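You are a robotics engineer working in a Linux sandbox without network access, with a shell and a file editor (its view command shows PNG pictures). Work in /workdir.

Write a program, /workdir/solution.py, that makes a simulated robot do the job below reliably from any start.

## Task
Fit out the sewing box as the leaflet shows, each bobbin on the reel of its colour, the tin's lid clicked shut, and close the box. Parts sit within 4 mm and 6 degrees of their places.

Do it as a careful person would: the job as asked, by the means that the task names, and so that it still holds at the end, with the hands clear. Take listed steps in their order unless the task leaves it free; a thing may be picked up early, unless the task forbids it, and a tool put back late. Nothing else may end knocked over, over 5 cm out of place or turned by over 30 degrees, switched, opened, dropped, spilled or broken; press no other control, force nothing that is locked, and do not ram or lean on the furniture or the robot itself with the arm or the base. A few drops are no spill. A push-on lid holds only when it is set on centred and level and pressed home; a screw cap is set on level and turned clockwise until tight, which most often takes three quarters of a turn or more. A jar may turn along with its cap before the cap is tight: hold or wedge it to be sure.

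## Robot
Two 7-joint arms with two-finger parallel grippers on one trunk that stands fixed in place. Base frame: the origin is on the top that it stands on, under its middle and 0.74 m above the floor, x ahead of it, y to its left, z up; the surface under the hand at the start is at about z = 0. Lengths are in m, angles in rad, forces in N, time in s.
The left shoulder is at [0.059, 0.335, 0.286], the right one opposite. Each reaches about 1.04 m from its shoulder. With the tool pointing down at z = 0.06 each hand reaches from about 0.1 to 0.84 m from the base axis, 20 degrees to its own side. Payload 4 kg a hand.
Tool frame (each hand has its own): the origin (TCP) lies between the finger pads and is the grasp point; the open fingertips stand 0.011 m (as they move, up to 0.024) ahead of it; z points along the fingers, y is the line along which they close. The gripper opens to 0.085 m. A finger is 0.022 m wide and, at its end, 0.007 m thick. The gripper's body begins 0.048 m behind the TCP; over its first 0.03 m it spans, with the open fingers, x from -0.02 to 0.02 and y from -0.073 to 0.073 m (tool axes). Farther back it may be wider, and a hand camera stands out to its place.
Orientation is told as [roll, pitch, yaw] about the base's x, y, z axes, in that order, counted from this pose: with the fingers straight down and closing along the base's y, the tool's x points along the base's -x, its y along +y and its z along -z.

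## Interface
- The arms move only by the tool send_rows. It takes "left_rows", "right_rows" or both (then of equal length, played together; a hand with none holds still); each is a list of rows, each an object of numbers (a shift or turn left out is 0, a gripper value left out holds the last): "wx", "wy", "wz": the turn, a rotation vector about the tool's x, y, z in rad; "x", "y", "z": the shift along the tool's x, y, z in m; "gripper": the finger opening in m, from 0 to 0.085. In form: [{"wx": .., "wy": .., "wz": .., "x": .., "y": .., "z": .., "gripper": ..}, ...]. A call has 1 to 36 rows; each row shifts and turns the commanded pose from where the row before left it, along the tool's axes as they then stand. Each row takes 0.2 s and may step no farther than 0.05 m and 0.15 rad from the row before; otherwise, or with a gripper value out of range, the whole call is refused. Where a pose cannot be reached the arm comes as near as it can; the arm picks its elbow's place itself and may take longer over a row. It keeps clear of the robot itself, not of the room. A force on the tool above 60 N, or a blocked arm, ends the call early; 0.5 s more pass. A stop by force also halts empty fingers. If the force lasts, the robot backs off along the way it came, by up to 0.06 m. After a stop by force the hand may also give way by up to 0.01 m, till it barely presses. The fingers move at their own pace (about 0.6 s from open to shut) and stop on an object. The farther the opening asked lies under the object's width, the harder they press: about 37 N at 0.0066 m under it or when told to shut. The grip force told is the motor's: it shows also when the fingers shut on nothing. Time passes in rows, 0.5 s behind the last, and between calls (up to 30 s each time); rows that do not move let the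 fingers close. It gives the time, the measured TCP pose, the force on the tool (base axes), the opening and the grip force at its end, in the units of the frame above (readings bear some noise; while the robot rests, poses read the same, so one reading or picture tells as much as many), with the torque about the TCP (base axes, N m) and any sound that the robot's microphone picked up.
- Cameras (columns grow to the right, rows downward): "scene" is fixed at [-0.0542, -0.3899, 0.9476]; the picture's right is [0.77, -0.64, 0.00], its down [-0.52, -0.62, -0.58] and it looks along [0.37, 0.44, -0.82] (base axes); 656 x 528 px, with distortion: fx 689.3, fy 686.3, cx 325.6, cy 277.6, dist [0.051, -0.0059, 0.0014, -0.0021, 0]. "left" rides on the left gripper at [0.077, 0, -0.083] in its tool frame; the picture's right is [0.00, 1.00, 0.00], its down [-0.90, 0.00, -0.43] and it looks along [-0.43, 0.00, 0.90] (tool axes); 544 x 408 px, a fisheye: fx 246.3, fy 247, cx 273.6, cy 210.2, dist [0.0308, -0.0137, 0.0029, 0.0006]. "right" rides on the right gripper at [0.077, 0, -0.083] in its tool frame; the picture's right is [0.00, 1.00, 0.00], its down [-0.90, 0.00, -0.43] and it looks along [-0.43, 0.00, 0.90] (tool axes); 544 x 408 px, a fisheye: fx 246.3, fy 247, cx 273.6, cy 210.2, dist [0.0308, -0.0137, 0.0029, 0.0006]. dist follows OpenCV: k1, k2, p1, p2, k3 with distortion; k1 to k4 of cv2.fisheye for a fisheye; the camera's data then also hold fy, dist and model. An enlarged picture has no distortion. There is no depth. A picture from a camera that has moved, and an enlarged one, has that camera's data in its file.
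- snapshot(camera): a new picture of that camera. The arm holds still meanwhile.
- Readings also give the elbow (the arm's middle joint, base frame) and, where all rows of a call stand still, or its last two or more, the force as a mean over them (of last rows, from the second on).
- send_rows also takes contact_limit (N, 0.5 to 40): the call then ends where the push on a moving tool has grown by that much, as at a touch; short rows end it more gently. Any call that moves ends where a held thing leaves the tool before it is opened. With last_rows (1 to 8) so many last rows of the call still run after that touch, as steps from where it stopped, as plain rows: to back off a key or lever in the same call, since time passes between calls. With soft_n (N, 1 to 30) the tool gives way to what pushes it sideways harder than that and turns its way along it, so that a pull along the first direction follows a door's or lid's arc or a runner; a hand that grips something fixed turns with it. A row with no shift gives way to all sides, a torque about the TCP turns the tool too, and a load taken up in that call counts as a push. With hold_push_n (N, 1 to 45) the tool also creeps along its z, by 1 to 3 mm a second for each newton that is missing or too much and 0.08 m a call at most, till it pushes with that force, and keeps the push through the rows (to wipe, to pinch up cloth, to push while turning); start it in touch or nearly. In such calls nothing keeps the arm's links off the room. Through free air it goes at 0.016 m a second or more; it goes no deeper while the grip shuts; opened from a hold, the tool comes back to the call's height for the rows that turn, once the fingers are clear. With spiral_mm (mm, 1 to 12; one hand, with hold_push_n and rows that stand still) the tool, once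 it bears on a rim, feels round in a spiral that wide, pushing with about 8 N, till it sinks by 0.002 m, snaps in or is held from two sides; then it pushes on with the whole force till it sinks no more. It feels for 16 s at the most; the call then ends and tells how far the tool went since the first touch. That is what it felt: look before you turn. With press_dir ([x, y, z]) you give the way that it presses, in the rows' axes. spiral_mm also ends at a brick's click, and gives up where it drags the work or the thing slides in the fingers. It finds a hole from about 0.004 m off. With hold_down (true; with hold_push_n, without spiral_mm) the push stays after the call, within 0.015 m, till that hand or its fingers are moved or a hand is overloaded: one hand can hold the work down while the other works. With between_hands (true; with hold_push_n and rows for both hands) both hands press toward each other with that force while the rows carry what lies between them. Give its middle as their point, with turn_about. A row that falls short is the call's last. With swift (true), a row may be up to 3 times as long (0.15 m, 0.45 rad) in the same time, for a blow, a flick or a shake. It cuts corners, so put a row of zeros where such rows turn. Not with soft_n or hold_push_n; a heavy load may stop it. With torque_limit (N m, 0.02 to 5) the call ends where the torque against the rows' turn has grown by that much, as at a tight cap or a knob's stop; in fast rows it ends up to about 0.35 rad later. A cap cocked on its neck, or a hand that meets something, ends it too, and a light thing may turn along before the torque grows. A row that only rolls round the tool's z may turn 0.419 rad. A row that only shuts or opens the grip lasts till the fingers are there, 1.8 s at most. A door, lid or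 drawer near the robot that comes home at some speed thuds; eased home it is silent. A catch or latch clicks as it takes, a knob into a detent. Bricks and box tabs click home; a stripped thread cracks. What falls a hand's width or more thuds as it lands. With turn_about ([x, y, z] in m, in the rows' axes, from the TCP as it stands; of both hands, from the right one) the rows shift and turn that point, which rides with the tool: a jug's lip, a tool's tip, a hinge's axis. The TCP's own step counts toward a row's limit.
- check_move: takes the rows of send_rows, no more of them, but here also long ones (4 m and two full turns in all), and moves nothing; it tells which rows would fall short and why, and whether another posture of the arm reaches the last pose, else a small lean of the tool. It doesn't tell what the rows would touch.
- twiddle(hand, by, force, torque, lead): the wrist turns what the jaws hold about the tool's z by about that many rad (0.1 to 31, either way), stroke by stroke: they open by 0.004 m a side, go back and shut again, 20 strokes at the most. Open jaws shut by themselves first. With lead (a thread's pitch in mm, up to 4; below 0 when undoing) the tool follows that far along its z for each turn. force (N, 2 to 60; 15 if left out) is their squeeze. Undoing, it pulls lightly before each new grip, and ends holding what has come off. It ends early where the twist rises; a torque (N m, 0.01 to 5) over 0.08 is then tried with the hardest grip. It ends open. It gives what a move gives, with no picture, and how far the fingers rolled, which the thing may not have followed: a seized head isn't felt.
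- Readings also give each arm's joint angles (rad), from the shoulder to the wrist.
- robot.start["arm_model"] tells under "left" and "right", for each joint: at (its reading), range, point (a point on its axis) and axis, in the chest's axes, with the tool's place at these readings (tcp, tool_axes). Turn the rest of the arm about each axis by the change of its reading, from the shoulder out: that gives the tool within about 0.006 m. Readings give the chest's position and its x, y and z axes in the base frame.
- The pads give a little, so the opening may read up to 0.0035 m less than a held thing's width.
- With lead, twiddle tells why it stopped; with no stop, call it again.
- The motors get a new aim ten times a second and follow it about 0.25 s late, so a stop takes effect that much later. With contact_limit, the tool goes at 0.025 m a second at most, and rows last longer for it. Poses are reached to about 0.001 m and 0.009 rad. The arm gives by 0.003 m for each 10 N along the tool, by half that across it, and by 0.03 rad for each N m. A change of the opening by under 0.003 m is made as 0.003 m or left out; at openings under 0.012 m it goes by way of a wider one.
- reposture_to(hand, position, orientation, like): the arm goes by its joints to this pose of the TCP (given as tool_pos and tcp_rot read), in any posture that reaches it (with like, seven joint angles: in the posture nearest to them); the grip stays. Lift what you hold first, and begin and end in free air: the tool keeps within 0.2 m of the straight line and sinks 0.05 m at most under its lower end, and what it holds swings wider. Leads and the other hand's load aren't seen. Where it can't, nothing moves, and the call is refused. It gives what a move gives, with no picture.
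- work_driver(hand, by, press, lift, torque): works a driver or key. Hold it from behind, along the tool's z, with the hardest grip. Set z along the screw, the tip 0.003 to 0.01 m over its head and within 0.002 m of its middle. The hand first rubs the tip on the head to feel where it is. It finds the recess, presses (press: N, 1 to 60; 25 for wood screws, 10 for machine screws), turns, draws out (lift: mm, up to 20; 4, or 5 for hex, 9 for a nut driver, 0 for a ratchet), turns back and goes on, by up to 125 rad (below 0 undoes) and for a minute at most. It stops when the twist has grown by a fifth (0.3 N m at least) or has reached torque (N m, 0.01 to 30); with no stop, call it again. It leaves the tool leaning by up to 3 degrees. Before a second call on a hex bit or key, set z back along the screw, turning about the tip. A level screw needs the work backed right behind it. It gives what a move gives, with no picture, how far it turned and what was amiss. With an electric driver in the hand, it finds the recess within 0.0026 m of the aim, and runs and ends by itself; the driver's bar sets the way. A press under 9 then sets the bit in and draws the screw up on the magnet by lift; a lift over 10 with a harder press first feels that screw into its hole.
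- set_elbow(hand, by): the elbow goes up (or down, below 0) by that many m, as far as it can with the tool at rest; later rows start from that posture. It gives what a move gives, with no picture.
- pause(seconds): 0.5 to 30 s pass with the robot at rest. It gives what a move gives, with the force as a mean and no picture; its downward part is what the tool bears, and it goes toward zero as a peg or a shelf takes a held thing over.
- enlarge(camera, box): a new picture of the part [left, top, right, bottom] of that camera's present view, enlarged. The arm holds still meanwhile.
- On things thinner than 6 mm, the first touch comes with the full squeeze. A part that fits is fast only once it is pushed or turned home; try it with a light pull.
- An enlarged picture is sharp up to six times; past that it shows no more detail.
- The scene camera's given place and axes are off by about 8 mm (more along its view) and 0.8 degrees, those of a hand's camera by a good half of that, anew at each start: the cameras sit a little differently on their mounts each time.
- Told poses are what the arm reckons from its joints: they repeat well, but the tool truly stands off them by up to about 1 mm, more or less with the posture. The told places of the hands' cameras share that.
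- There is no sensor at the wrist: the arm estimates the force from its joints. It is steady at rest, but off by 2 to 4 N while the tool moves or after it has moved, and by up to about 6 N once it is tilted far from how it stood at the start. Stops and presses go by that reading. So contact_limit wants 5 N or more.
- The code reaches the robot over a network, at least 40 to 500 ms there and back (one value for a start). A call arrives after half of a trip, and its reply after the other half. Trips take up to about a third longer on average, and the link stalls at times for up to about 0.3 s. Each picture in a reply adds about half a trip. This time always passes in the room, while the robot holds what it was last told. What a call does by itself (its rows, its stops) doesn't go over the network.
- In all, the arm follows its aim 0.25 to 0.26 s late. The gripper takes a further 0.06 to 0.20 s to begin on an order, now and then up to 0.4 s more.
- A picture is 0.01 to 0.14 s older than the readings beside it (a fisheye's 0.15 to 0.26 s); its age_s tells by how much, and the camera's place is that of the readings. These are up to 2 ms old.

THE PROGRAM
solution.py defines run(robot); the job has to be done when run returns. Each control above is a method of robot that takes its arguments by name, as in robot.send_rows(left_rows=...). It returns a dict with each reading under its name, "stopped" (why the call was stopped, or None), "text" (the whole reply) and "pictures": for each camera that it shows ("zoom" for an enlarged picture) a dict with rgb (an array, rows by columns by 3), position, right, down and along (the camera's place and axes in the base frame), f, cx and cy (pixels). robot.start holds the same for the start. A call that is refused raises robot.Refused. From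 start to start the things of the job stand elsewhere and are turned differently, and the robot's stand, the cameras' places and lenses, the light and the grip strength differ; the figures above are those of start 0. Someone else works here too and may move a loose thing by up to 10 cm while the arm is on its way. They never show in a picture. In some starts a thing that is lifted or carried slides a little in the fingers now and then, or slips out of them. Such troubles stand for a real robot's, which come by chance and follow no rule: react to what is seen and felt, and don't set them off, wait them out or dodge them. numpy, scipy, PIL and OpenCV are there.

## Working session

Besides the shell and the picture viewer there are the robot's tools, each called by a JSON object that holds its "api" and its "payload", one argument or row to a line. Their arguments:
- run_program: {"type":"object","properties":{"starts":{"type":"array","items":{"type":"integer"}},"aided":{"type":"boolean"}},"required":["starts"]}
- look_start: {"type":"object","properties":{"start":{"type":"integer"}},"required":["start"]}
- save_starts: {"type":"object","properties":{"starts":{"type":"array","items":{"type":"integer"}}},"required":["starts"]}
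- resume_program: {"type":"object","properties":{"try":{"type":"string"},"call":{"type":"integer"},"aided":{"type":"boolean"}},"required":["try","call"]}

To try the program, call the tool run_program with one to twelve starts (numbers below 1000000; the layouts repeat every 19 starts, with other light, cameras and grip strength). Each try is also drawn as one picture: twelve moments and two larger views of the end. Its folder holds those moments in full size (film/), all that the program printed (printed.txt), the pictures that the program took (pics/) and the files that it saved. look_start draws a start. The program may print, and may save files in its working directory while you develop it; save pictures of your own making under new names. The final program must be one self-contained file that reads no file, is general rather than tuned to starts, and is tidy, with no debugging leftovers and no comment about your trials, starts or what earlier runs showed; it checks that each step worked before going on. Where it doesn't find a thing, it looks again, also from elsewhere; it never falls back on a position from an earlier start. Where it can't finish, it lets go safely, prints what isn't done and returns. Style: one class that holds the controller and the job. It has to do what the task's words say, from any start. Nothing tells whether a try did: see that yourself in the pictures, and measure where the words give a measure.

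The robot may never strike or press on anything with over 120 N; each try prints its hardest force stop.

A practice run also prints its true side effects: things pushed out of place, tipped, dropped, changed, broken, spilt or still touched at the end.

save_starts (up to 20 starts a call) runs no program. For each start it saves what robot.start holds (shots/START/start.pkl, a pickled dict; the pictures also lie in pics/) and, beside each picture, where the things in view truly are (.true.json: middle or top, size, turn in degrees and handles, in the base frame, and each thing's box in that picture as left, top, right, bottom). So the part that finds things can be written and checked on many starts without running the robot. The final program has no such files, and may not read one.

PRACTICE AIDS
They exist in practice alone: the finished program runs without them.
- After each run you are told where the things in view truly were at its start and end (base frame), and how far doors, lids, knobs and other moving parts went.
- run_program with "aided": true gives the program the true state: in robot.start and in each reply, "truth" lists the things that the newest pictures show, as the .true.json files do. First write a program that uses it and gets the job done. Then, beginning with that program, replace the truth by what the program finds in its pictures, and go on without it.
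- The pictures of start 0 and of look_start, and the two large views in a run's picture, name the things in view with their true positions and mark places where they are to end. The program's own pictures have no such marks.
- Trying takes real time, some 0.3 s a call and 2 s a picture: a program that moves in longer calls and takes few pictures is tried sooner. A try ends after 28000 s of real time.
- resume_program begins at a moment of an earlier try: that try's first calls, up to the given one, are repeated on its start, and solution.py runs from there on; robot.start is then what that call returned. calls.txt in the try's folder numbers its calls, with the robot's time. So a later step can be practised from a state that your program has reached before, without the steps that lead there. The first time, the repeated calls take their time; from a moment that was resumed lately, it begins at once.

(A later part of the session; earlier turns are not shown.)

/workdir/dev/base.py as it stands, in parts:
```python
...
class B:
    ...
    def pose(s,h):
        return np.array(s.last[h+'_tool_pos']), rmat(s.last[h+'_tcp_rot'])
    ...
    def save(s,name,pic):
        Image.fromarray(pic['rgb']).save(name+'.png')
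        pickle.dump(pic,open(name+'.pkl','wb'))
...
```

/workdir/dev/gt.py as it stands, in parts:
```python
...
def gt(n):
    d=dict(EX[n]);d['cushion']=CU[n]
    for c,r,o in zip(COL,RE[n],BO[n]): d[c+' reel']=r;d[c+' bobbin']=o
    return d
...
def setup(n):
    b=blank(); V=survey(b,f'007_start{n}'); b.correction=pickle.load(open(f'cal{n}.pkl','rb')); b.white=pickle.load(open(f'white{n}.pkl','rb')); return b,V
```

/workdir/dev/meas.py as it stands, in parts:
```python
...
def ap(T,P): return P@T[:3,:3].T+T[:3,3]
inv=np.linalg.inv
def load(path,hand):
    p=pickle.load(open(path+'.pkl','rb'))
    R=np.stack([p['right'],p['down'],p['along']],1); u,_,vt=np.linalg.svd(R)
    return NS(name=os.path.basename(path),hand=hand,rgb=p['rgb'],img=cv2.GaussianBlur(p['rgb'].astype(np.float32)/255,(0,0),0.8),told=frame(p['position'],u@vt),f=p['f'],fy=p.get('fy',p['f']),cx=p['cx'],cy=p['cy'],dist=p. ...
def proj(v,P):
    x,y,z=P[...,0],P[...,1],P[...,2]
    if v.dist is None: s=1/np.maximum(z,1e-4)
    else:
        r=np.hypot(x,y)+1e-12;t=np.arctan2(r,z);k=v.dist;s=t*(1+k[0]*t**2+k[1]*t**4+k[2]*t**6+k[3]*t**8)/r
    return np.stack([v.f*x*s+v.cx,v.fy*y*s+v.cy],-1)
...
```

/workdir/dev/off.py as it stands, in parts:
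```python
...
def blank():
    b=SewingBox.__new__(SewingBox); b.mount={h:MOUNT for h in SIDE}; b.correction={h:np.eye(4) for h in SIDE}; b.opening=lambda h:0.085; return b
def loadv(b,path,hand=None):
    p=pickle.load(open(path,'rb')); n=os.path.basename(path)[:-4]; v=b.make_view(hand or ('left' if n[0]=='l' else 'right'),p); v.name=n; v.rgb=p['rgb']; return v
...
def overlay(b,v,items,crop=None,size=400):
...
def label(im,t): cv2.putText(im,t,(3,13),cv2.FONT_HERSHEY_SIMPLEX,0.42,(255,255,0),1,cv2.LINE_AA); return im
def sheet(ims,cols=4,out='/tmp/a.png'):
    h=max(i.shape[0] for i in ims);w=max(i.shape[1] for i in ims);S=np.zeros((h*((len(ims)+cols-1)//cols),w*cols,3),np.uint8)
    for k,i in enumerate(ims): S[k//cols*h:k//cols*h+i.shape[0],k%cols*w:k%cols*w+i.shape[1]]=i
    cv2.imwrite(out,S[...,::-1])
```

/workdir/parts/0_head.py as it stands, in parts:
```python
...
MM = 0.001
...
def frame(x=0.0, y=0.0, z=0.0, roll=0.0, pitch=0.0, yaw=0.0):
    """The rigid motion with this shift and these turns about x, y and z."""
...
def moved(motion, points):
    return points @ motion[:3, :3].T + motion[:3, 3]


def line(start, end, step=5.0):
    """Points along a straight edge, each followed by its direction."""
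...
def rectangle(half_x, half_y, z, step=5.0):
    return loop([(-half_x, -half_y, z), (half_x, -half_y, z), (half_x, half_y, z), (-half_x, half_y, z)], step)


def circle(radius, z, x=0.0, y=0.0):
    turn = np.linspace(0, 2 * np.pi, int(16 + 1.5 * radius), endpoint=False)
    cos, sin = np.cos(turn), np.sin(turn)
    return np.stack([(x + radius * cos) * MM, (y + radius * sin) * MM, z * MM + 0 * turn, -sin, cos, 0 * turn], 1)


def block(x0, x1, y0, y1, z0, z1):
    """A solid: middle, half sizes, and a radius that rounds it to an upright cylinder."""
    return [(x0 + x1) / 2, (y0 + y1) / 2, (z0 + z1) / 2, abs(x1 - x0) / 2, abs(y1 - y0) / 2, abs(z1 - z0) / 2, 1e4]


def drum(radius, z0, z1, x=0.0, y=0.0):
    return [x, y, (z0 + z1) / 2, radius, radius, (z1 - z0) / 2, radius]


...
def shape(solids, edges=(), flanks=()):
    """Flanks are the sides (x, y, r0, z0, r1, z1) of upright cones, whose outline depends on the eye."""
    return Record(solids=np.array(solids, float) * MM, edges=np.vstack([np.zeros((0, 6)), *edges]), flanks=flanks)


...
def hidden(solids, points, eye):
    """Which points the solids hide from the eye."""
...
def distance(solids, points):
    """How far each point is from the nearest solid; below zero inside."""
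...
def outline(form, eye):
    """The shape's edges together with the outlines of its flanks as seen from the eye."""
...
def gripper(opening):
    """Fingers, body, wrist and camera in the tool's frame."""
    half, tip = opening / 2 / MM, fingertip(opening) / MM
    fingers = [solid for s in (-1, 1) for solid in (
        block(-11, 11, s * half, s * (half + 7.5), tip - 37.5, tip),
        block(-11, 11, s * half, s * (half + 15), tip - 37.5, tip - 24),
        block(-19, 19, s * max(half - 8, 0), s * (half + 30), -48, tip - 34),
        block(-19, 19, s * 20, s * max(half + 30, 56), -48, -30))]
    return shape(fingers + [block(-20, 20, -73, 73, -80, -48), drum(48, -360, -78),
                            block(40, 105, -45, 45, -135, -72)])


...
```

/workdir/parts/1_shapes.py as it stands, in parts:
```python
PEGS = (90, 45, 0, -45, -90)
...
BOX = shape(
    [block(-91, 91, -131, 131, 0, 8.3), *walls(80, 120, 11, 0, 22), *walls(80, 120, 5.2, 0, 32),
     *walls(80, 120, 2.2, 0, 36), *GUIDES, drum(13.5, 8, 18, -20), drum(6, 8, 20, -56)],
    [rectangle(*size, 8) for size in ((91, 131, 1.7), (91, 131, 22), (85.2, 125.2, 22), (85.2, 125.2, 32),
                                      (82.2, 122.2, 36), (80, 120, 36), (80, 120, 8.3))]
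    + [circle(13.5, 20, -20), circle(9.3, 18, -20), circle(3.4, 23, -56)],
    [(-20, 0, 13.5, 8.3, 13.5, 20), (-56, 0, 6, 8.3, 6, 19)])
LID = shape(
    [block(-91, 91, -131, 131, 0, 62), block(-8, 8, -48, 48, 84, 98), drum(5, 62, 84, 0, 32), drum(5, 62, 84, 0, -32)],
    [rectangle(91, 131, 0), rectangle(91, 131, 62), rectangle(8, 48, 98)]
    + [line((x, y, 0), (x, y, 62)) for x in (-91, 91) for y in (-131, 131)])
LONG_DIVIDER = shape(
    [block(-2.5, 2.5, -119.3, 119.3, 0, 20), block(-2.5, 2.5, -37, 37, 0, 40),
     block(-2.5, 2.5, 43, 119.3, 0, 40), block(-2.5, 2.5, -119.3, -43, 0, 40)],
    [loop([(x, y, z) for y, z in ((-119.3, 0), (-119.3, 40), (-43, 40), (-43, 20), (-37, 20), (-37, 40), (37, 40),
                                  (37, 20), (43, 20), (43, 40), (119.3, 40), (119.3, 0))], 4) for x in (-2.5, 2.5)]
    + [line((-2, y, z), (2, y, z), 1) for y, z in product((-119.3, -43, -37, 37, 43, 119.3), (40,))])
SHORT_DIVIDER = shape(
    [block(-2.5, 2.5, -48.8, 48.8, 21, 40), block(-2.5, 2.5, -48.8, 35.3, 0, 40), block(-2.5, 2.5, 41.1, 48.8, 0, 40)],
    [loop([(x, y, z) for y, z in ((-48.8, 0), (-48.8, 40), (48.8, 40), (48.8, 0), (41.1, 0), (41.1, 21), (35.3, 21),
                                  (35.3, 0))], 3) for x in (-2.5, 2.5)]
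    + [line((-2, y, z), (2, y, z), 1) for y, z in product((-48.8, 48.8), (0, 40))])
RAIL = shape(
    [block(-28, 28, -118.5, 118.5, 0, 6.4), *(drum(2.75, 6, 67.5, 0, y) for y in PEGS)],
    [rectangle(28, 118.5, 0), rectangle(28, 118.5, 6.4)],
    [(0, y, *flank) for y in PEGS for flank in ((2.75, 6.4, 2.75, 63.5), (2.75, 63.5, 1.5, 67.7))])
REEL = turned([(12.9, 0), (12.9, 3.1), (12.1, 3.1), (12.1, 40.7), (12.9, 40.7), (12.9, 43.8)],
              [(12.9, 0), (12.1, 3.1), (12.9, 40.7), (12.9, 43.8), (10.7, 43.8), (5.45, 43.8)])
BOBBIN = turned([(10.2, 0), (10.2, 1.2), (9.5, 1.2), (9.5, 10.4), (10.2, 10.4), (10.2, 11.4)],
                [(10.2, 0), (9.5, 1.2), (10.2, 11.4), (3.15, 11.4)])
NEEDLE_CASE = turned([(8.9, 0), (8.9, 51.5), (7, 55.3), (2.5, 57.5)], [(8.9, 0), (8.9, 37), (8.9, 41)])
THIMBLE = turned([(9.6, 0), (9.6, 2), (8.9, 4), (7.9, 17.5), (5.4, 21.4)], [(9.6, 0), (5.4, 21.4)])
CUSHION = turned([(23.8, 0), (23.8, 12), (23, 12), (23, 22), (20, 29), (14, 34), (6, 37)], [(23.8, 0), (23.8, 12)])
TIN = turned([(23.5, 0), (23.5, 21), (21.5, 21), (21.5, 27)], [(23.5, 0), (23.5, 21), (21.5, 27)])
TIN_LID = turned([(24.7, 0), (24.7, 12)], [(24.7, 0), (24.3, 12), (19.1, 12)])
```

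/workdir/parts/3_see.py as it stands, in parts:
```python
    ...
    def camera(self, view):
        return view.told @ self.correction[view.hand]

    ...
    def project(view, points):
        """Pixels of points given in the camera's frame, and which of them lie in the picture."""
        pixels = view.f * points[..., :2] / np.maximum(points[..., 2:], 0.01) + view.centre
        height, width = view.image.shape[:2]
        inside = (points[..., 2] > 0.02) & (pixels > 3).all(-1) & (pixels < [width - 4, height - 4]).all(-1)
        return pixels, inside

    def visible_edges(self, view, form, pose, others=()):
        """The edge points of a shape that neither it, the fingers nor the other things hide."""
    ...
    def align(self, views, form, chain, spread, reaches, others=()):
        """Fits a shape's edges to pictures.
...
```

View /tmp/a.png

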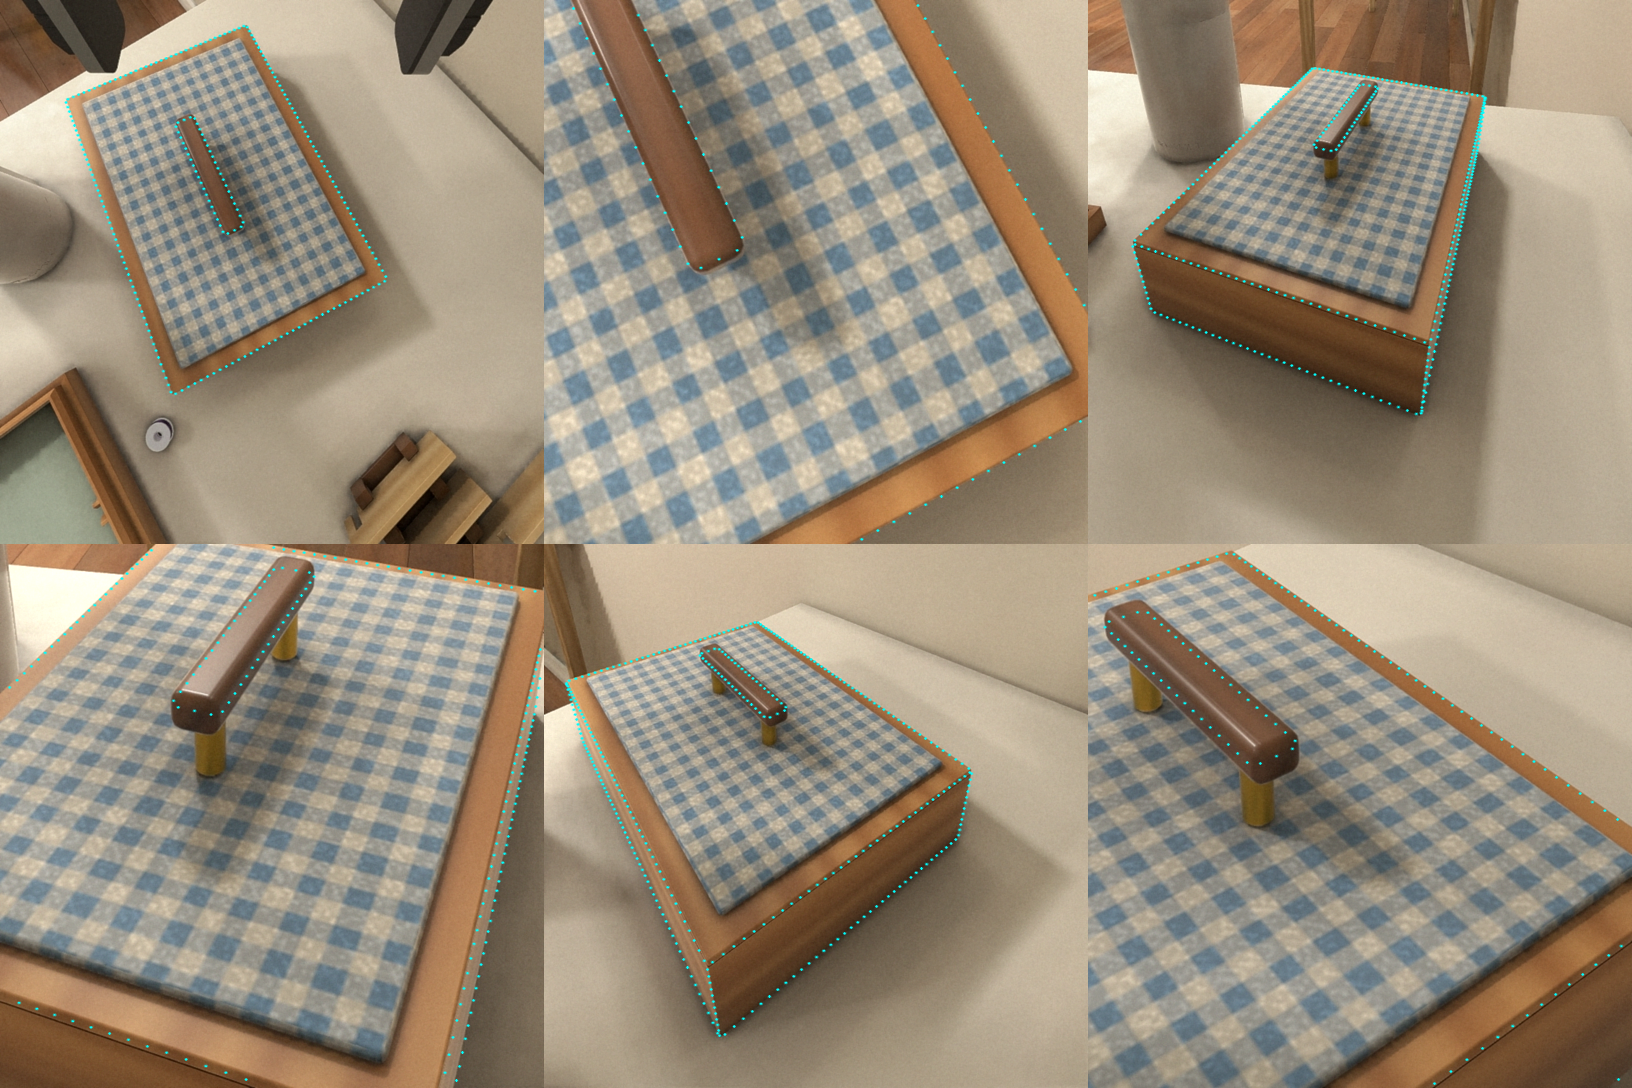

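```bash
cd /workdir/dev; cat > t5.py <<'E'
from gt import *
b=blank(); b.correction=pickle.load(open('cal0.pkl','rb'));pose=pickle.load(open('lid0.pkl','rb'))
V=[loadv(b,W+f'runs/006_start0/{n}.pkl','left') for n in 'E0z E0_0 E1z E1_0 E2z E2_0'.split()]
def dims(V,pose,hx,hy,z,solids,sp=.002,zs=.002):
    form=shape(solids,[rectangle(hx,hy,z,3)])
    def ch(x,v): return inv(b.camera(v))@pose@frame(x[3],x[4],x[2],0,0,x[5])@np.diag([1+x[0]/hx/MM,1+x[1]/hy/MM,1,1])
    x,s=b.align(V,form,ch,[sp,sp,zs,.0004,.0004,.002],(8,5,3));print(np.round(x[:3]*1000+[hx,hy,z],1),np.round(x[3:]*1000,1),np.round(s,2))
dims(V,pose,91,131,63,[block(-91,91,-131,131,0,62)])
dims(V,pose,91,131,0,[block(-91,91,-131,131,0,62)],zs=1e-4)
dims(V,pose,80,120,66,[block(-80,80,-120,120,0,66)])
dims(V,pose,8,50,99,[block(-8,8,-50,50,88,99)])
dims(V[2:],pose,8,50,87,[block(-8,8,-50,50,87,99)])
# side sections
def section(b,v,origin,u,w,nu,nw,px=.0005):
    A,B=np.meshgrid((np.arange(nu)-nu/2)*px,(nw-np.arange(nw))*px);P=origin+A[...,None]*u+B[...,None]*w
    uv,ok=b.project(v,moved(inv(b.camera(v)),P));im=cv2.remap(v.rgb,uv.astype(np.float32),None,cv2.INTER_CUBIC);k=int(round(.02/px))
    im[::-1][::k,::4]=(0,255,255);im[::4,nu//2%k::k]=(0,255,255);return im
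b2,U=setup(12);m=loadv(b2,W+'runs/007_start4/r3a.pkl');
b4,U=setup(4);g={v.name:v for v in U}
ims=[section(b4,g[n],np.zeros(3),np.array(u,float),np.array([0,0,1.]),440,440) for n,u in (('r3b',(0,1,0)),('r3a',(0,1,0)),('r2b',(1,0,0)))]
D=[loadv(b,W+f'runs/006_start0/{n}.pkl','left') for n in 'D1z D2z D0z'.split()];dp=frame(.45,.488,0,0,0,.05)
ims+=[section(b,D[0],moved(dp,np.array([-.11,0,.02])),dp[:3,1],dp[:3,0],440,440),section(b,D[1],moved(dp,np.array([-.034,0,0])),dp[:3,1],dp[:3,2],440,440),section(b,D[2],moved(dp,np.array([0,-.03,0])),dp[:3,0],dp[:3,2],440,440)]
sheet(ims,3)
E
python3 t5.py; ls ../runs/006_start0/pics | grep scene
```

```text
[ 90.7 131.6  63.1] [ 0.  -0.8 -1.6] [0.65 0.6  0.88 0.77 0.8  0.89]
[ 90.5 131.1  -0. ] [ 0.1 -0.  -1. ] [ nan  nan 0.92 0.95 0.87  nan]
[ 77.9 118.9  67. ] [-0.  -0.9 -1.1] [0.83 0.83 0.9  0.8  0.87 0.8 ]
[  7.9  50.9 100.8] [ 0.1  0.9 -1.2] [0.81 0.71 0.85 0.73 0.71 0.56]
[ 8.  49.9 86.7] [1.3 0.  0. ] [0.6  0.61 0.27 0.28]
000_scene.json
000_scene.png
149_scene.json
149_scene.png
154_scene.json
154_scene.png
159_scene.json
159_scene.png
164_scene.json
164_scene.png
165_scene.json
165_scene.png
```

View /tmp/a.png

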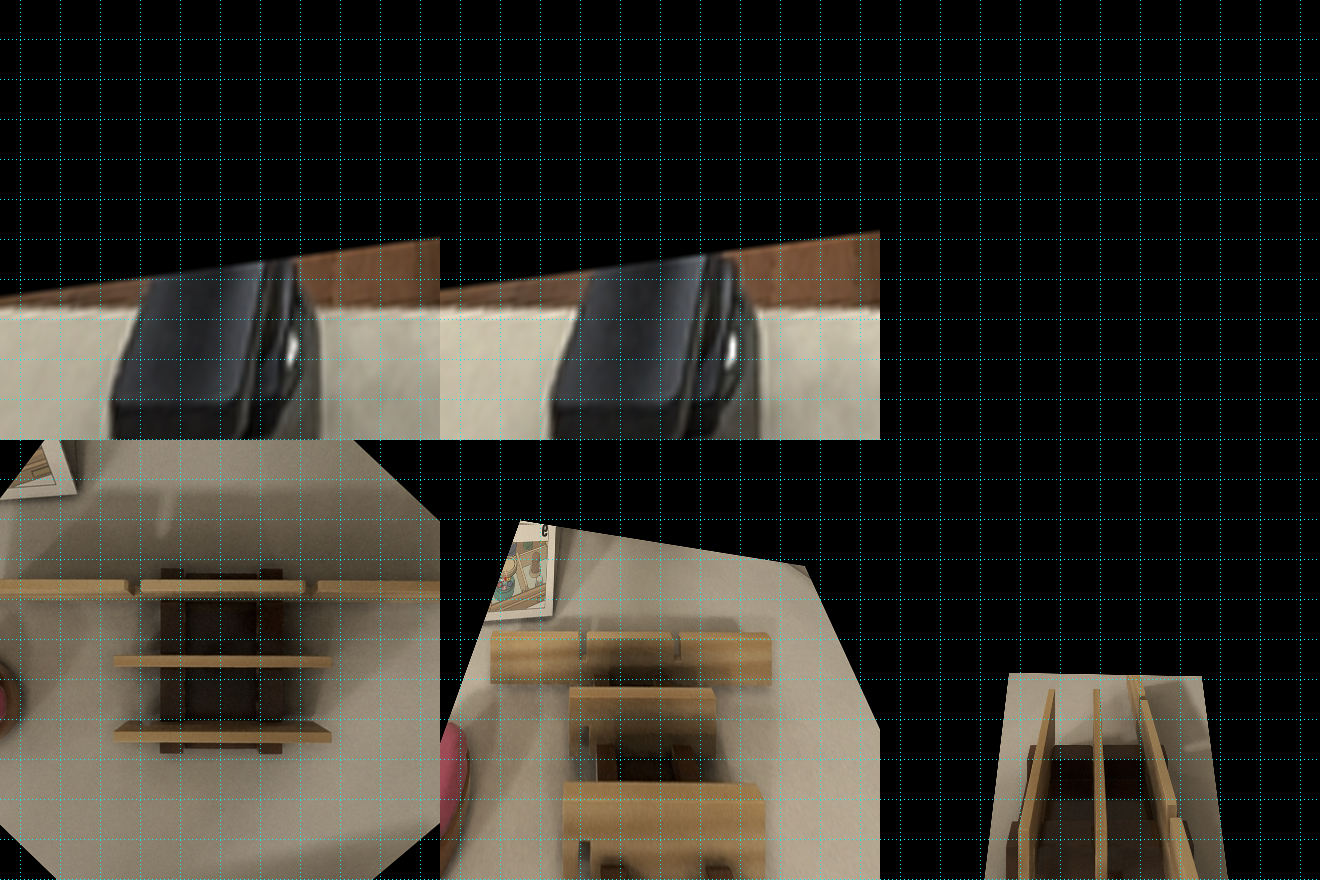

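```bash
cd /workdir/dev; cat > t6.py <<'E'
from meas import *
def section(v,fix,origin,u,w,nu,nw,px=.0007):
    A,B=np.meshgrid((np.arange(nu)-nu/2)*px,(nw-np.arange(nw))*px);P=origin+A[...,None]*np.array(u)+B[...,None]*np.array(w)
    im=cv2.remap(v.rgb,proj(v,ap(inv(v.told@fix),P)).astype(np.float32),None,cv2.INTER_CUBIC);im=(255*(im/255.)**.6).astype(np.uint8)
    for k in range(-10,20):
        r=int(round(nw-k*.02/px));c=int(round(nu/2+k*.02/px))
        if 0<=r<nw: im[r,::5]=(0,255,255)
        if 0<=c<nu: im[::5 if k else 2,c]=(0,255,255)
    return im
F=pickle.load(open('cal10.pkl','rb'));D='../runs/007_start10/'
ims=[section(load(D+'mast','left'),F['left'],np.zeros(3),(0,1,0),(0,0,1),420,420),section(load(D+'r2','right'),F['right'],np.array([0,0,0.]),(1,0,0),(0,0,1),420,420),
section(load(D+'r6','right'),F['right'],np.array([-0.14,0,0.09]),(0,1,0),(1,0,0),420,420)]
for f in ('../runs/006_start0/pics/165_scene.png','../shots/0/pics/000_scene.png','../shots/7/pics/000_scene.png'):
    ims.append(cv2.resize(cv2.imread(f)[...,::-1],(420,338)))
ims[4]=cv2.resize(cv2.imread('../shots/0/pics/000_scene.png')[0:150,290:440,::-1],(420,420),interpolation=cv2.INTER_CUBIC)
ims[3]=cv2.resize(cv2.imread('../shots/0/pics/000_scene.png')[140:320,476:656,::-1],(420,420),interpolation=cv2.INTER_CUBIC)
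sheet(ims,3,rot=False)
E
python3 t6.py
```

```text
(no output)
```

View /tmp/a.png

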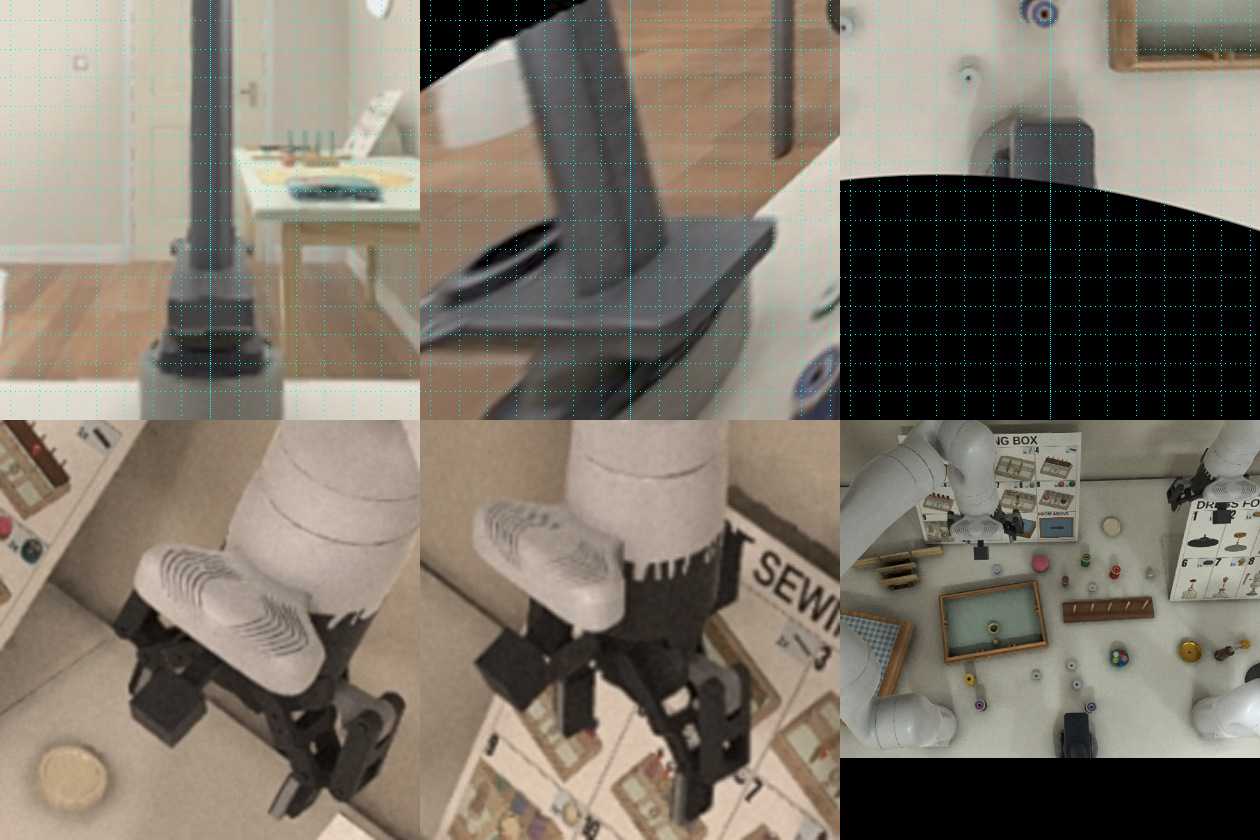

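```bash
cd /workdir
python3 - <<'E'
import re
s=open('parts/0_head.py').read()
s=s.replace("""drum(48, -360, -78),
                            block(40, 105, -45, 45, -135, -72)])""","""drum(46, -360, -78),
                            block(40, 80, -47, 47, -180, -130), block(40, 104, -16, 16, -122, -74)])""")
open('parts/0_head.py','w').write(s)
s=open('parts/1_shapes.py').read()
a=s.index('LID = shape(');b=s.index('LONG_DIVIDER')
s=s[:a]+'''LID = shape(
    [block(-91, 91, -131, 131, 0, 63), block(-78, 78, -119, 119, 63, 67), block(-8, 8, -50, 50, 87, 100.5)],
    [rectangle(91, 131, 0), rectangle(91, 131, 63), rectangle(78, 119, 67), rectangle(8, 50.5, 100.5, 3)]
    + [line((x, y, 0), (x, y, 63)) for x in (-91, 91) for y in (-131, 131)])
'''+s[b:]
s=s.replace('119.3','119.5').replace('48.8','49')
s+='''TRUNK = shape([drum(52, 0, 55), block(-50, 50, -38, 38, 50, 85), block(-110, 75, -27, 27, 85, 104),
               block(-80, 15, -16, 16, 100, 900), drum(47, 0, 340, 60, 330), drum(47, 0, 340, 60, -330)])

# Colours against the bare table: log ratios of brightness, red to green and green to blue.
THREADS = {  # the thread, a reel's label, a bobbin's flange
    "red": ((-1.2, 0.9, -0.03), (-0.7, 0.76, 0.1), (0.05, 0.01, -0.09)),
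    "yellow": ((-0.85, 0.18, 1.0), (-0.25, 0.15, 0.72), (0.05, -0.015, -0.015)),
    "green": ((-1.3, -0.49, 0.36), (-0.7, -0.33, 0.36), (0.05, -0.08, -0.065)),
    "blue": ((-1.3, -0.21, -0.5), (-0.55, -0.13, -0.45), (0.05, -0.06, -0.11)),
    "purple": ((-1.05, 0.31, -0.62), (-0.5, 0.27, -0.4), (0.05, -0.04, -0.125))}
FELT, GINGHAM, WALNUT, BEECH = (-0.35, -0.15, 0.05), (-0.3, -0.13, -0.2), (-0.85, 0.38, 0.22), (-0.3, 0.16, 0.33)


'''
open('parts/1_shapes.py','w').write(s)
E
cat > parts/2_things.py <<'E'
def part(name, form, place, width, tips, entry, plan=None, top=None, side=None):
    """A thing of the job.

    place: where it belongs in the box's frame (x, y, z, turn); width and tips: the grip's width and the heights
    that the fingertips may have on it; entry: how far above its place it first meets what takes it.
    plan (colour, half sizes, height) is how a flat thing is found; top and side (colour, radius, height), a round one.
    """
    return Record(name=name, shape=form, place=frame(*np.array(place[:3]) * MM, yaw=place[3]), width=width * MM,
                  tips=np.array(tips) * MM, entry=entry * MM, plan=plan, top=top, side=side, pose=None, done=False)


def parts():
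    """The parts in the leaflet's order."""
    pegs = list(zip(THREADS.items(), PEGS))
    return [
        part("long divider", LONG_DIVIDER, (8, 0, 8.3, 0), 5, (20,), 28, plan=(BEECH, 2.5, 119, 44)),
        *(part(f"{side} short divider", SHORT_DIVIDER, (-30.2, y, 8.3, -np.pi / 2), 5, (20,), 40,
               plan=(BEECH, 2.5, 49, 44)) for side, y in (("left", 40), ("right", -40))),
        part("peg rail", RAIL, (46.3, 0, 8.3, 0), 5.5, (34,), 40, plan=(WALNUT, 28, 118, 6)),
        *(part(f"{name} reel", REEL, (46.3, y, 14.7, 0), 25.8, (22, 30), 62, top=(label, 8, 43.8),
               side=(thread, 12.1, 22)) for (name, (thread, label, _)), y in pegs),
        *(part(f"{name} bobbin", BOBBIN, (46.3, y, 58.5, 0), 20.4, (2.5,), 18, top=(flange, 6.5, 11.4),
               side=(0.45 * np.array(thread) - (0.3, 0, 0.03), 9.5, 5)) for (name, (thread, _, flange)), y in pegs),
        part("needle case", NEEDLE_CASE, (-20, 0, 8.3, 0), 17.8, (26, 34), 12, top=((-0.8, 0.26, 0.19), 3, 56),
             side=((-1.05, 0.2, 0.13), 8.9, 20)),
        part("thimble", THIMBLE, (-56, 0, 8.3, 0), 17.5, (5,), 15, top=((-0.1, 0.02, 0.04), 3, 21.4),
             side=((-0.3, 0.045, 0.065), 8.5, 10)),
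        part("pincushion", CUSHION, (-36.7, 81, 8.3, 0), 47.6, (4,), 40, top=((-0.32, 0.63, -0.28), 9, 35),
             side=((-0.8, 0.25, 0.25), 23.8, 6)),
        part("button tin", TIN, (-36.7, -81, 8.3, 0), 47, (6,), 40, top=((-0.75, -0.5, -0.055), 2, 25),
             side=((-0.95, -0.54, -0.03), 23.5, 10)),
        part("tin lid", TIN_LID, (-36.7, -81, 29.3, 0), 49.4, (2.5,), 8, top=((0.05, 0.035, 0.095), 10, 12),
             side=((-0.33, 0.035, 0.09), 24.7, 6)),
        part("box lid", LID, (0, 0, 22, 0), 16, (78,), 16, plan=(GINGHAM, 78, 119, 67))]


E
cat > parts/4_find.py <<'E'
    # Finding things

    def sample(self, view, layer, points):
        """Values of a picture's layer at points of the room; not a number outside the picture."""
        camera = inv(self.camera(view)).astype(np.float32)
        pixels, inside = self.project(view, moved(camera, points.reshape(-1, 3).astype(np.float32)))
        column, row = np.where(inside[:, None], pixels + 0.5, 0).astype(int).T
        values = layer[row, column]
        values[~inside] = np.nan
        return values.reshape(*points.shape[:-1], *layer.shape[2:])

    def add_layers(self, views):
        """Gives each view its colours against the table's and the strength and direction of its edges."""
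        table = self.grid(0.02, (0.1, 0.5), (-0.3, 0.3))
        for hand in {view.hand for view in views} - set(self.white):
            seen = [self.sample(view, view.image, table) for view in views if view.hand == hand]
            self.white[hand] = np.nanmedian(np.reshape(seen, (-1, 3)), 0)
        for view in views:
            view.tint = np.log((view.image + 0.02) / (self.white[view.hand] + 0.02)) @ np.float32(
                [[1 / 3, 1, 0], [1 / 3, -1, 1], [1 / 3, 0, -1]])
            smooth = cv2.GaussianBlur(view.tint, (0, 0), 0.8) * np.float32([1, 1.5, 1.5])
            down, across = np.gradient(smooth, axis=(0, 1))
            power = (across ** 2 + down ** 2).sum(2) + 0.025 ** 2
            view.slant = (((across + 1j * down) ** 2).sum(2) / power).astype(np.complex64)

    @staticmethod
    def grid(step, xs=(-0.1, 0.68), ys=(-0.5, 0.8)):
        x, y = np.meshgrid(np.arange(*xs, step), np.arange(*ys, step), indexing="ij")
        return np.stack([x, y, 0 * x], -1)

    @staticmethod
    def likeness(tint, colour):
        """How well these tints agree with a colour, which may show paler or deeper."""
        hue = np.array(colour[1:])
        depth = np.clip(tint[..., 1:] @ hue / (hue @ hue), 0.7, 1.4)
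        error = norm(tint[..., 1:] - depth[..., None] * hue, axis=-1) / (0.02 + 0.2 * norm(hue))
        return 1 / (1 + (error ** 2 + ((tint[..., 0] - colour[0]) / 0.5) ** 2) ** 2 / 4)

    @staticmethod
    def agreed(values, share):
        """The value that this share of the views stays under, of those that have one; zero if under two have."""
        count = np.isfinite(values).sum(0)
        rank = np.round(share * np.maximum(count - 1, 0)).astype(int)
        return np.where(count > 1, np.take_along_axis(np.sort(values, 0), rank[None], 0)[0], 0)

    def flat_candidates(self, thing, views, taken):
        """The best pose of a flat thing's coloured face, away from the things that are taken."""
        colour, half_x, half_y, z = thing.plan
        step = 1.5 if half_x < 10 else 3.0
        cells = self.grid(step * MM) + [0, 0, z * MM]
        tints = [cv2.GaussianBlur(view.tint, (0, 0), 0.7 if half_x < 10 else 5) for view in views]
        seen = self.agreed(np.array([self.sample(view, self.likeness(tint, colour), cells)
                                     for view, tint in zip(views, tints)]), 0.25)
        for other in taken:
            near = norm(cells[..., :2] - other.pose[:2, 3], axis=2) < 0.17
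            seen[near] *= distance(other.shape.solids, moved(inv(other.pose), cells[near])) > 6 * MM
        reach = int((np.hypot(half_x, half_y) + 10) / step)
        x, y = np.mgrid[-reach:reach + 1, -reach:reach + 1] * step
        best = (-1, None)
        for yaw in np.arange(0, np.pi, 2 * step / half_y):
            out = np.maximum(abs(x * np.cos(yaw) + y * np.sin(yaw)) - half_x,
                             abs(y * np.cos(yaw) - x * np.sin(yaw)) - half_y)
            face, rim = out < 0, (out > 3) & (out < 9)
            score = cv2.filter2D(seen.astype(np.float32), -1, face / face.sum() - rim / rim.sum(),
                                 borderType=cv2.BORDER_CONSTANT)
            cell = np.unravel_index(score.argmax(), score.shape)
            best = max(best, (score[cell], frame(*cells[cell][:2], yaw=yaw)), key=lambda found: found[0])
        return best

    def round_scores(self, things, views, cells):
        """How well round things of one shape, standing at each cell, agree with the pictures."""
        form, (_, top_radius, top_z), (_, side_radius, side_z) = things[0].shape, things[0].top, things[0].side
        eye = np.array([0.15, 0, 0.4])
        edges = outline(form, eye)
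        edges = edges[~hidden(form.solids, edges[:, :3], eye)]
        edges = edges[::len(edges) // 50 + 1]
        patches = np.vstack([circle(top_radius, top_z)[::4, :3], [[side_radius * MM, 0, side_z * MM]]])
        points = np.vstack([edges[:, :3], patches])
        found, tops, sides = [], [], []
        for view in views:
            camera = self.camera(view)
            seen = self.project(view, moved(inv(camera), cells + [0, 0, top_z * MM]))[1]
            sight = camera[:3, 3] - cells[seen]
            facing = np.exp(1j * np.arctan2(sight[:, 1], sight[:, 0]))[:, None]
            flat = facing * (points[:, 0] + 1j * points[:, 1])
            spots = cells[seen, None] + np.stack([flat.real, flat.imag, points[:, 2] + 0 * flat.real], -1)
            flat = facing * (edges[:, 3] + 1j * edges[:, 4])
            ahead = spots[:, :len(edges)] + 1e-4 * np.stack([flat.real, flat.imag, edges[:, 5] + 0 * flat.real], -1)
            along = (self.project(view, moved(inv(camera), ahead))[0]
                     - self.project(view, moved(inv(camera), spots[:, :len(edges)]))[0]) @ [1, -1j]
            support, tint = np.full(len(cells), np.nan), np.full((len(cells), len(patches), 3), np.nan)
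            support[seen] = -(self.sample(view, view.slant, spots[:, :len(edges)])
                              * along ** 2 / (abs(along) ** 2 + 1e-12)).real.mean(1)
            tint[seen] = self.sample(view, view.tint, spots[:, len(edges):])
            tint[np.flatnonzero(seen)[norm(sight[:, :2], axis=1) < 0.4 * sight[:, 2]], -1] = np.nan
            found.append(support)
            tops.append([self.likeness(tint[:, :-1], thing.top[0]).mean(1) for thing in things])
            sides.append([self.likeness(tint[:, -1], thing.side[0]) for thing in things])
        colours = self.agreed(np.array(tops), 0.5) * (0.2 + 0.8 * self.agreed(np.array(sides), 0.7))
        return self.agreed(np.array(found), 0.5) * np.sqrt(colours)

    def busy_cells(self, views, taken):
        """The cells of the table with edges near them in most views."""
        cells = self.grid(2 * MM).reshape(-1, 3)
        busy = [self.sample(view, cv2.GaussianBlur(abs(view.slant), (0, 0), 9), cells + [0, 0, 0.012])
                for view in views]
        cells = cells[self.agreed(np.array(busy), 0.4) > 0.15]
        for solids, pose in [(TRUNK.solids, np.eye(4)), *((thing.shape.solids, thing.pose) for thing in taken)]:
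            cells = cells[distance(solids, moved(inv(pose), cells + [0, 0, 0.004])) > 7 * MM]
        return cells

E
cat > dev/t7.py <<'E'
from gt import *
NM=dict(needle='needle case',tinlid='tin lid',tin='button tin',cushion='pincushion')
for n in map(int,sys.argv[1:]):
    b,V=setup(n); b.white={}; t0=time.time(); b.add_layers(V); print('layers',time.time()-t0)
    Pp=parts(); box=part('box',BOX,(0,0,0,0),0,(0,),0,plan=(FELT,78,118,12)); taken=[]
    for t in [box]+[p for p in Pp if p.plan]:
        t0=time.time(); s,pose=b.flat_candidates(t,V,taken); pose[2,3]=.006*('divider' in t.name); t.pose=pose; taken.append(t); print(t.name,round(s,2),np.round(pose[:2,3],3),round(np.degrees(np.arctan2(pose[1,0],pose[0,0])))-90,round(time.time()-t0,1))
    t0=time.time(); cells=b.busy_cells(V,taken); print(len(cells),time.time()-t0); G={NM.get(k,k):v for k,v in gt(n).items()}
    for form in (REEL,BOBBIN,NEEDLE_CASE,THIMBLE,CUSHION,TIN,TIN_LID):
        th=[p for p in Pp if p.shape is form]; t0=time.time(); S=b.round_scores(th,V,cells)
        for t,s in zip(th,S):
            near=norm(cells[:,:2]-G[t.name],axis=1)<.012; k=np.argmax(s*~near); who=[m for m,xy in G.items() if norm(cells[k,:2]-xy)<.025]
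            print(f'{t.name}: {s[near].max() if near.any() else -1:.2f} other {s[k]:.2f} {who or np.round(cells[k,:2],2)}',end='; ')
        print(round(time.time()-t0,1))
E
cd dev; python3 t7.py 11 4
```

```text
layers 0.7883415222167969
box 0.63 [0.251 0.169] -70 1.4
long divider 0.74 [0.448 0.435] 85 5.3
left short divider 0.81 [0.413 0.435] 85 3.0
right short divider 0.76 [0.38  0.441] 85 3.1
peg rail 0.73 [ 0.347 -0.143] -90 1.4
box lid 0.36 [0.104 0.502] -3 1.2
141285 2.228759765625
red reel: 0.81 other 0.18 ['red reel']; yellow reel: 0.84 other 0.20 [ 0.23 -0.32]; green reel: 0.82 other 0.08 ['green reel']; blue reel: 0.77 other 0.17 [-0.08 -0.  ]; purple reel: 0.74 other 0.16 ['blue reel']; 36.4
red bobbin: 0.38 other 0.28 ['purple bobbin']; yellow bobbin: 0.38 other 0.15 [ 0.11 -0.07]; green bobbin: 0.54 other 0.28 ['blue bobbin']; blue bobbin: 0.50 other 0.38 ['purple bobbin']; purple bobbin: 0.47 other 0.39 ['blue bobbin']; 35.4
needle case: 0.63 other 0.52 [ 0.22 -0.41]; 21.5
thimble: 0.39 other 0.22 [0.4  0.11]; 16.6
pincushion: 0.86 other 0.59 ['pincushion']; 24.3
button tin: 0.78 other 0.25 ['button tin']; 33.4
tin lid: 0.60 other 0.40 ['tin lid']; 30.8
layers 0.7067205905914307
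box 0.62 [0.287 0.184] -90 1.1
long divider 0.65 [0.454 0.42 ] -80 5.6
left short divider 0.8 [0.422 0.411] -79 3.1
right short divider 0.8 [0.389 0.403] -79 3.0
peg rail 0.72 [ 0.356 -0.092] -90 1.6
box lid 0.36 [0.134 0.577] 26 1.4
150901 2.3751842975616455
red reel: 0.87 other 0.14 ['needle case']; yellow reel: 0.86 other 0.17 [ 0.23 -0.28]; green reel: 0.80 other 0.04 ['button tin']; blue reel: 0.74 other 0.18 [-0.08 -0.  ]; purple reel: 0.84 other 0.16 ['blue reel']; 39.3
red bobbin: 0.45 other 0.25 ['purple bobbin']; yellow bobbin: 0.43 other 0.12 [ 0.12 -0.09]; green bobbin: 0.59 other 0.26 ['blue bobbin']; blue bobbin: 0.62 other 0.33 ['purple bobbin']; purple bobbin: 0.51 other 0.38 ['blue bobbin']; 41.3
needle case: 0.81 other 0.52 [ 0.21 -0.37]; 23.8
thimble: 0.25 other 0.21 [ 0.37 -0.4 ]; 17.3
pincushion: 0.90 other 0.54 ['pincushion']; 23.4
button tin: 0.71 other 0.16 ['button tin']; 27.9
tin lid: 0.64 other 0.41 ['tin lid']; 28.7
```

```bash
cd /workdir/dev; cat > t8.py <<'E'
from gt import *
ims=[]
for n in (4,12,11):
    b,V=setup(n); b.add_layers(V); xy=gt(n)['thimble'];pose=frame(*xy);U=[v for v in V if len(b.visible_edges(v,THIMBLE,pose))>30]
    x,s=b.align(U,THIMBLE,lambda x,v:inv(b.camera(v))@pose@frame(*x),[.003]*2,(6,3,2));pose=pose@frame(*x)
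    for v in U[::2][:5]:
        ims.append(label(overlay(b,v,[(THIMBLE,pose,[])],14,150),v.name)); w=Record(**vars(v)); a=(np.angle(v.slant)/np.pi*90%180).astype(np.uint8)
        w.rgb=cv2.cvtColor(np.dstack([a,255+0*a,(abs(v.slant)*255).astype(np.uint8)]),cv2.COLOR_HSV2RGB); ims.append(overlay(b,w,[(THIMBLE,pose,[])],14,150))
    print(n,[round(float(np.median(np.sqrt(abs(v.slant)/(1-abs(v.slant))))*.025),4) for v in V[::3]])
    G=np.array([[*xy,0.01] for xy in gt(n).values()]); cells=b.grid(.004).reshape(-1,3)+[0,0,.01]
    for nm,f in (('abs',lambda v:cv2.GaussianBlur(abs(v.slant)**2,(0,0),6)),('lap',lambda v:cv2.GaussianBlur(norm((cv2.GaussianBlur(v.tint,(0,0),2)-cv2.GaussianBlur(v.tint,(0,0),8))*np.float32([1,3,3]),axis=2),(0,0),6))):
        L=[f(v) for v in V]; g=b.agreed(np.array([b.sample(v,l,G) for v,l in zip(V,L)]),.25); c=b.agreed(np.array([b.sample(v,l,cells) for v,l in zip(V,L)]),.25)
        print(nm,np.round(g[:8],3),np.round(np.percentile(c,[30,50,70,80,90]),3))
sheet(ims,10)
E
python3 t8.py
```

```text
4 [0.0143, 0.0148, 0.0138, 0.0117, 0.0097, 0.011, 0.0088, 0.0062, 0.0108]
abs [0.564 0.225 0.43  0.705 0.314 0.717 0.428 0.737] [0.027 0.122 0.291 0.394 0.519]
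lap [0.301 0.121 0.099 0.594 0.461 0.662 0.107 0.721] [0.025 0.054 0.112 0.155 0.226]
12 [0.0154, 0.0123, 0.0091, 0.0098, 0.0098, 0.0121, 0.0108, 0.0079, 0.0114]
abs [0.583 0.153 0.455 0.688 0.379 0.691 0.418 0.703] [0.02  0.117 0.293 0.404 0.528]
lap [0.323 0.114 0.126 0.627 0.513 0.639 0.134 0.671] [0.024 0.053 0.112 0.155 0.223]
11 [0.0149, 0.0127, 0.0101, 0.0083, 0.0101, 0.0124, 0.01, 0.0089, 0.0121]
abs [0.622 0.165 0.353 0.711 0.325 0.491 0.381 0.716] [0.021 0.098 0.265 0.369 0.509]
lap [0.321 0.115 0.093 0.775 0.475 0.654 0.093 0.699] [0.022 0.046 0.096 0.142 0.21 ]
```

View /tmp/a.png

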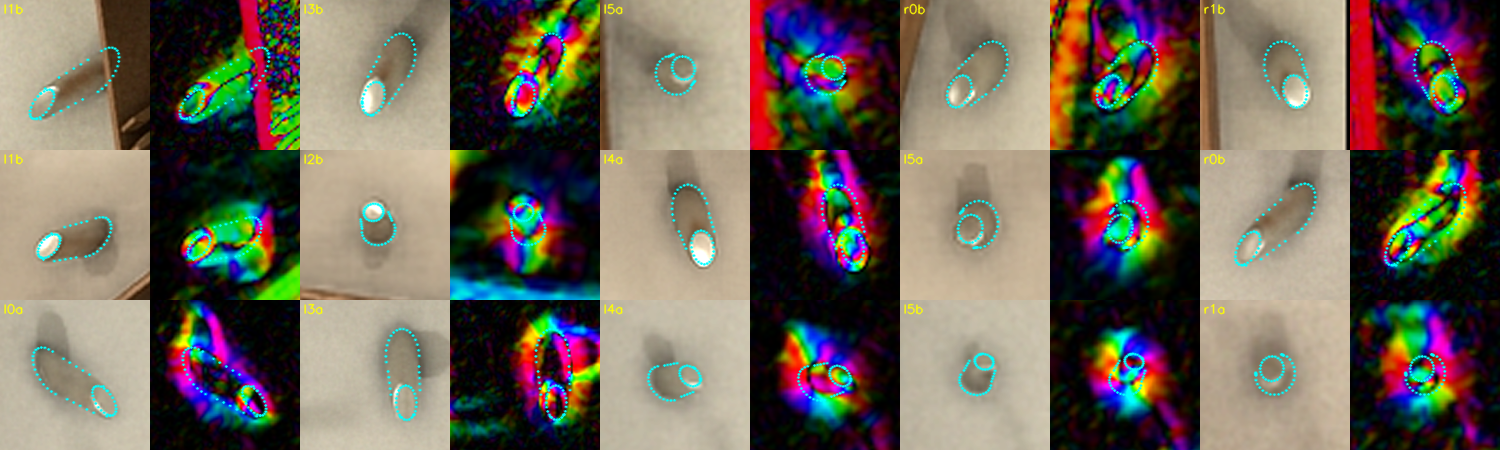

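```bash
cd /workdir/dev; cat > t9.py <<'E'
from gt import *
def cloud(b,V):
    sift=cv2.SIFT_create(contrastThreshold=0.03); F=[]
    for v in V:
        g=v.image.mean(2); k,d=sift.detectAndCompute(np.clip(g*140/np.median(g),0,255).astype(np.uint8),None); c=b.camera(v)
        r=np.c_[(np.array([p.pt for p in k]).reshape(-1,2)-0.25-v.centre)/v.f,np.ones(len(k))]@c[:3,:3].T
        if len(k)>2: F.append((c[:3,3],r/norm(r,axis=1,keepdims=True),d/norm(d,axis=1,keepdims=True)))
    out=[]
    for (e1,r1,d1),(e2,r2,d2) in combinations(F,2):
        base=e2-e1
        if not 0.02<norm(base)<0.45: continue
        S=d1@d2.T; j=S.argmax(1); top=np.sort(S,1)[:,-2:]; ok=(1-top[:,1])<0.6*(1-top[:,0])
        a,c=r1[ok],r2[j[ok]]; n=np.cross(a,c); s=(n*n).sum(1)+1e-12
        t1=(np.cross(base,c)*n).sum(1)/s;t2=(np.cross(base,a)*n).sum(1)/s
        good=(abs(n@base)/np.sqrt(s)<0.0015)&(t1>0.1)&(t2>0.1)&(s>0.02)
        out.append((e1+a*t1[:,None])[good])
    return np.vstack(out)
ims=[]
for n in (4,10,11,12):
    b,V=setup(n);t0=time.time();P=cloud(b,V);print(len(P),time.time()-t0,(P[:,2]>.11).sum());np.save(f'cloud{n}.npy',P)
    im=np.zeros((400,1000,3),np.uint8)
    for p in P[np.argsort(P[:,2])]:
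        col=cv2.applyColorMap(np.uint8([[np.clip(p[2]/0.3*255,0,255)]]),cv2.COLORMAP_JET)[0,0][::-1].tolist()
        cv2.circle(im,(int((0.85-p[1])/.0022),int((0.78-p[0])/.0022)),1,col,-1)
        if p[1]>-.15: cv2.circle(im,(700+int((p[0]-.2)/.002),190-int(p[2]/.002)),1,col,-1)
        else: cv2.circle(im,(700+int((p[0]-.2)/.002),390-int(p[2]/.002)),1,col,-1)
    ims.append(im)
sheet(ims,2)
E
python3 t9.py
```

```text
3093 2.1452455520629883 755
3876 2.039163827896118 844
3349 1.7403712272644043 918
3894 1.8555073738098145 1192
```

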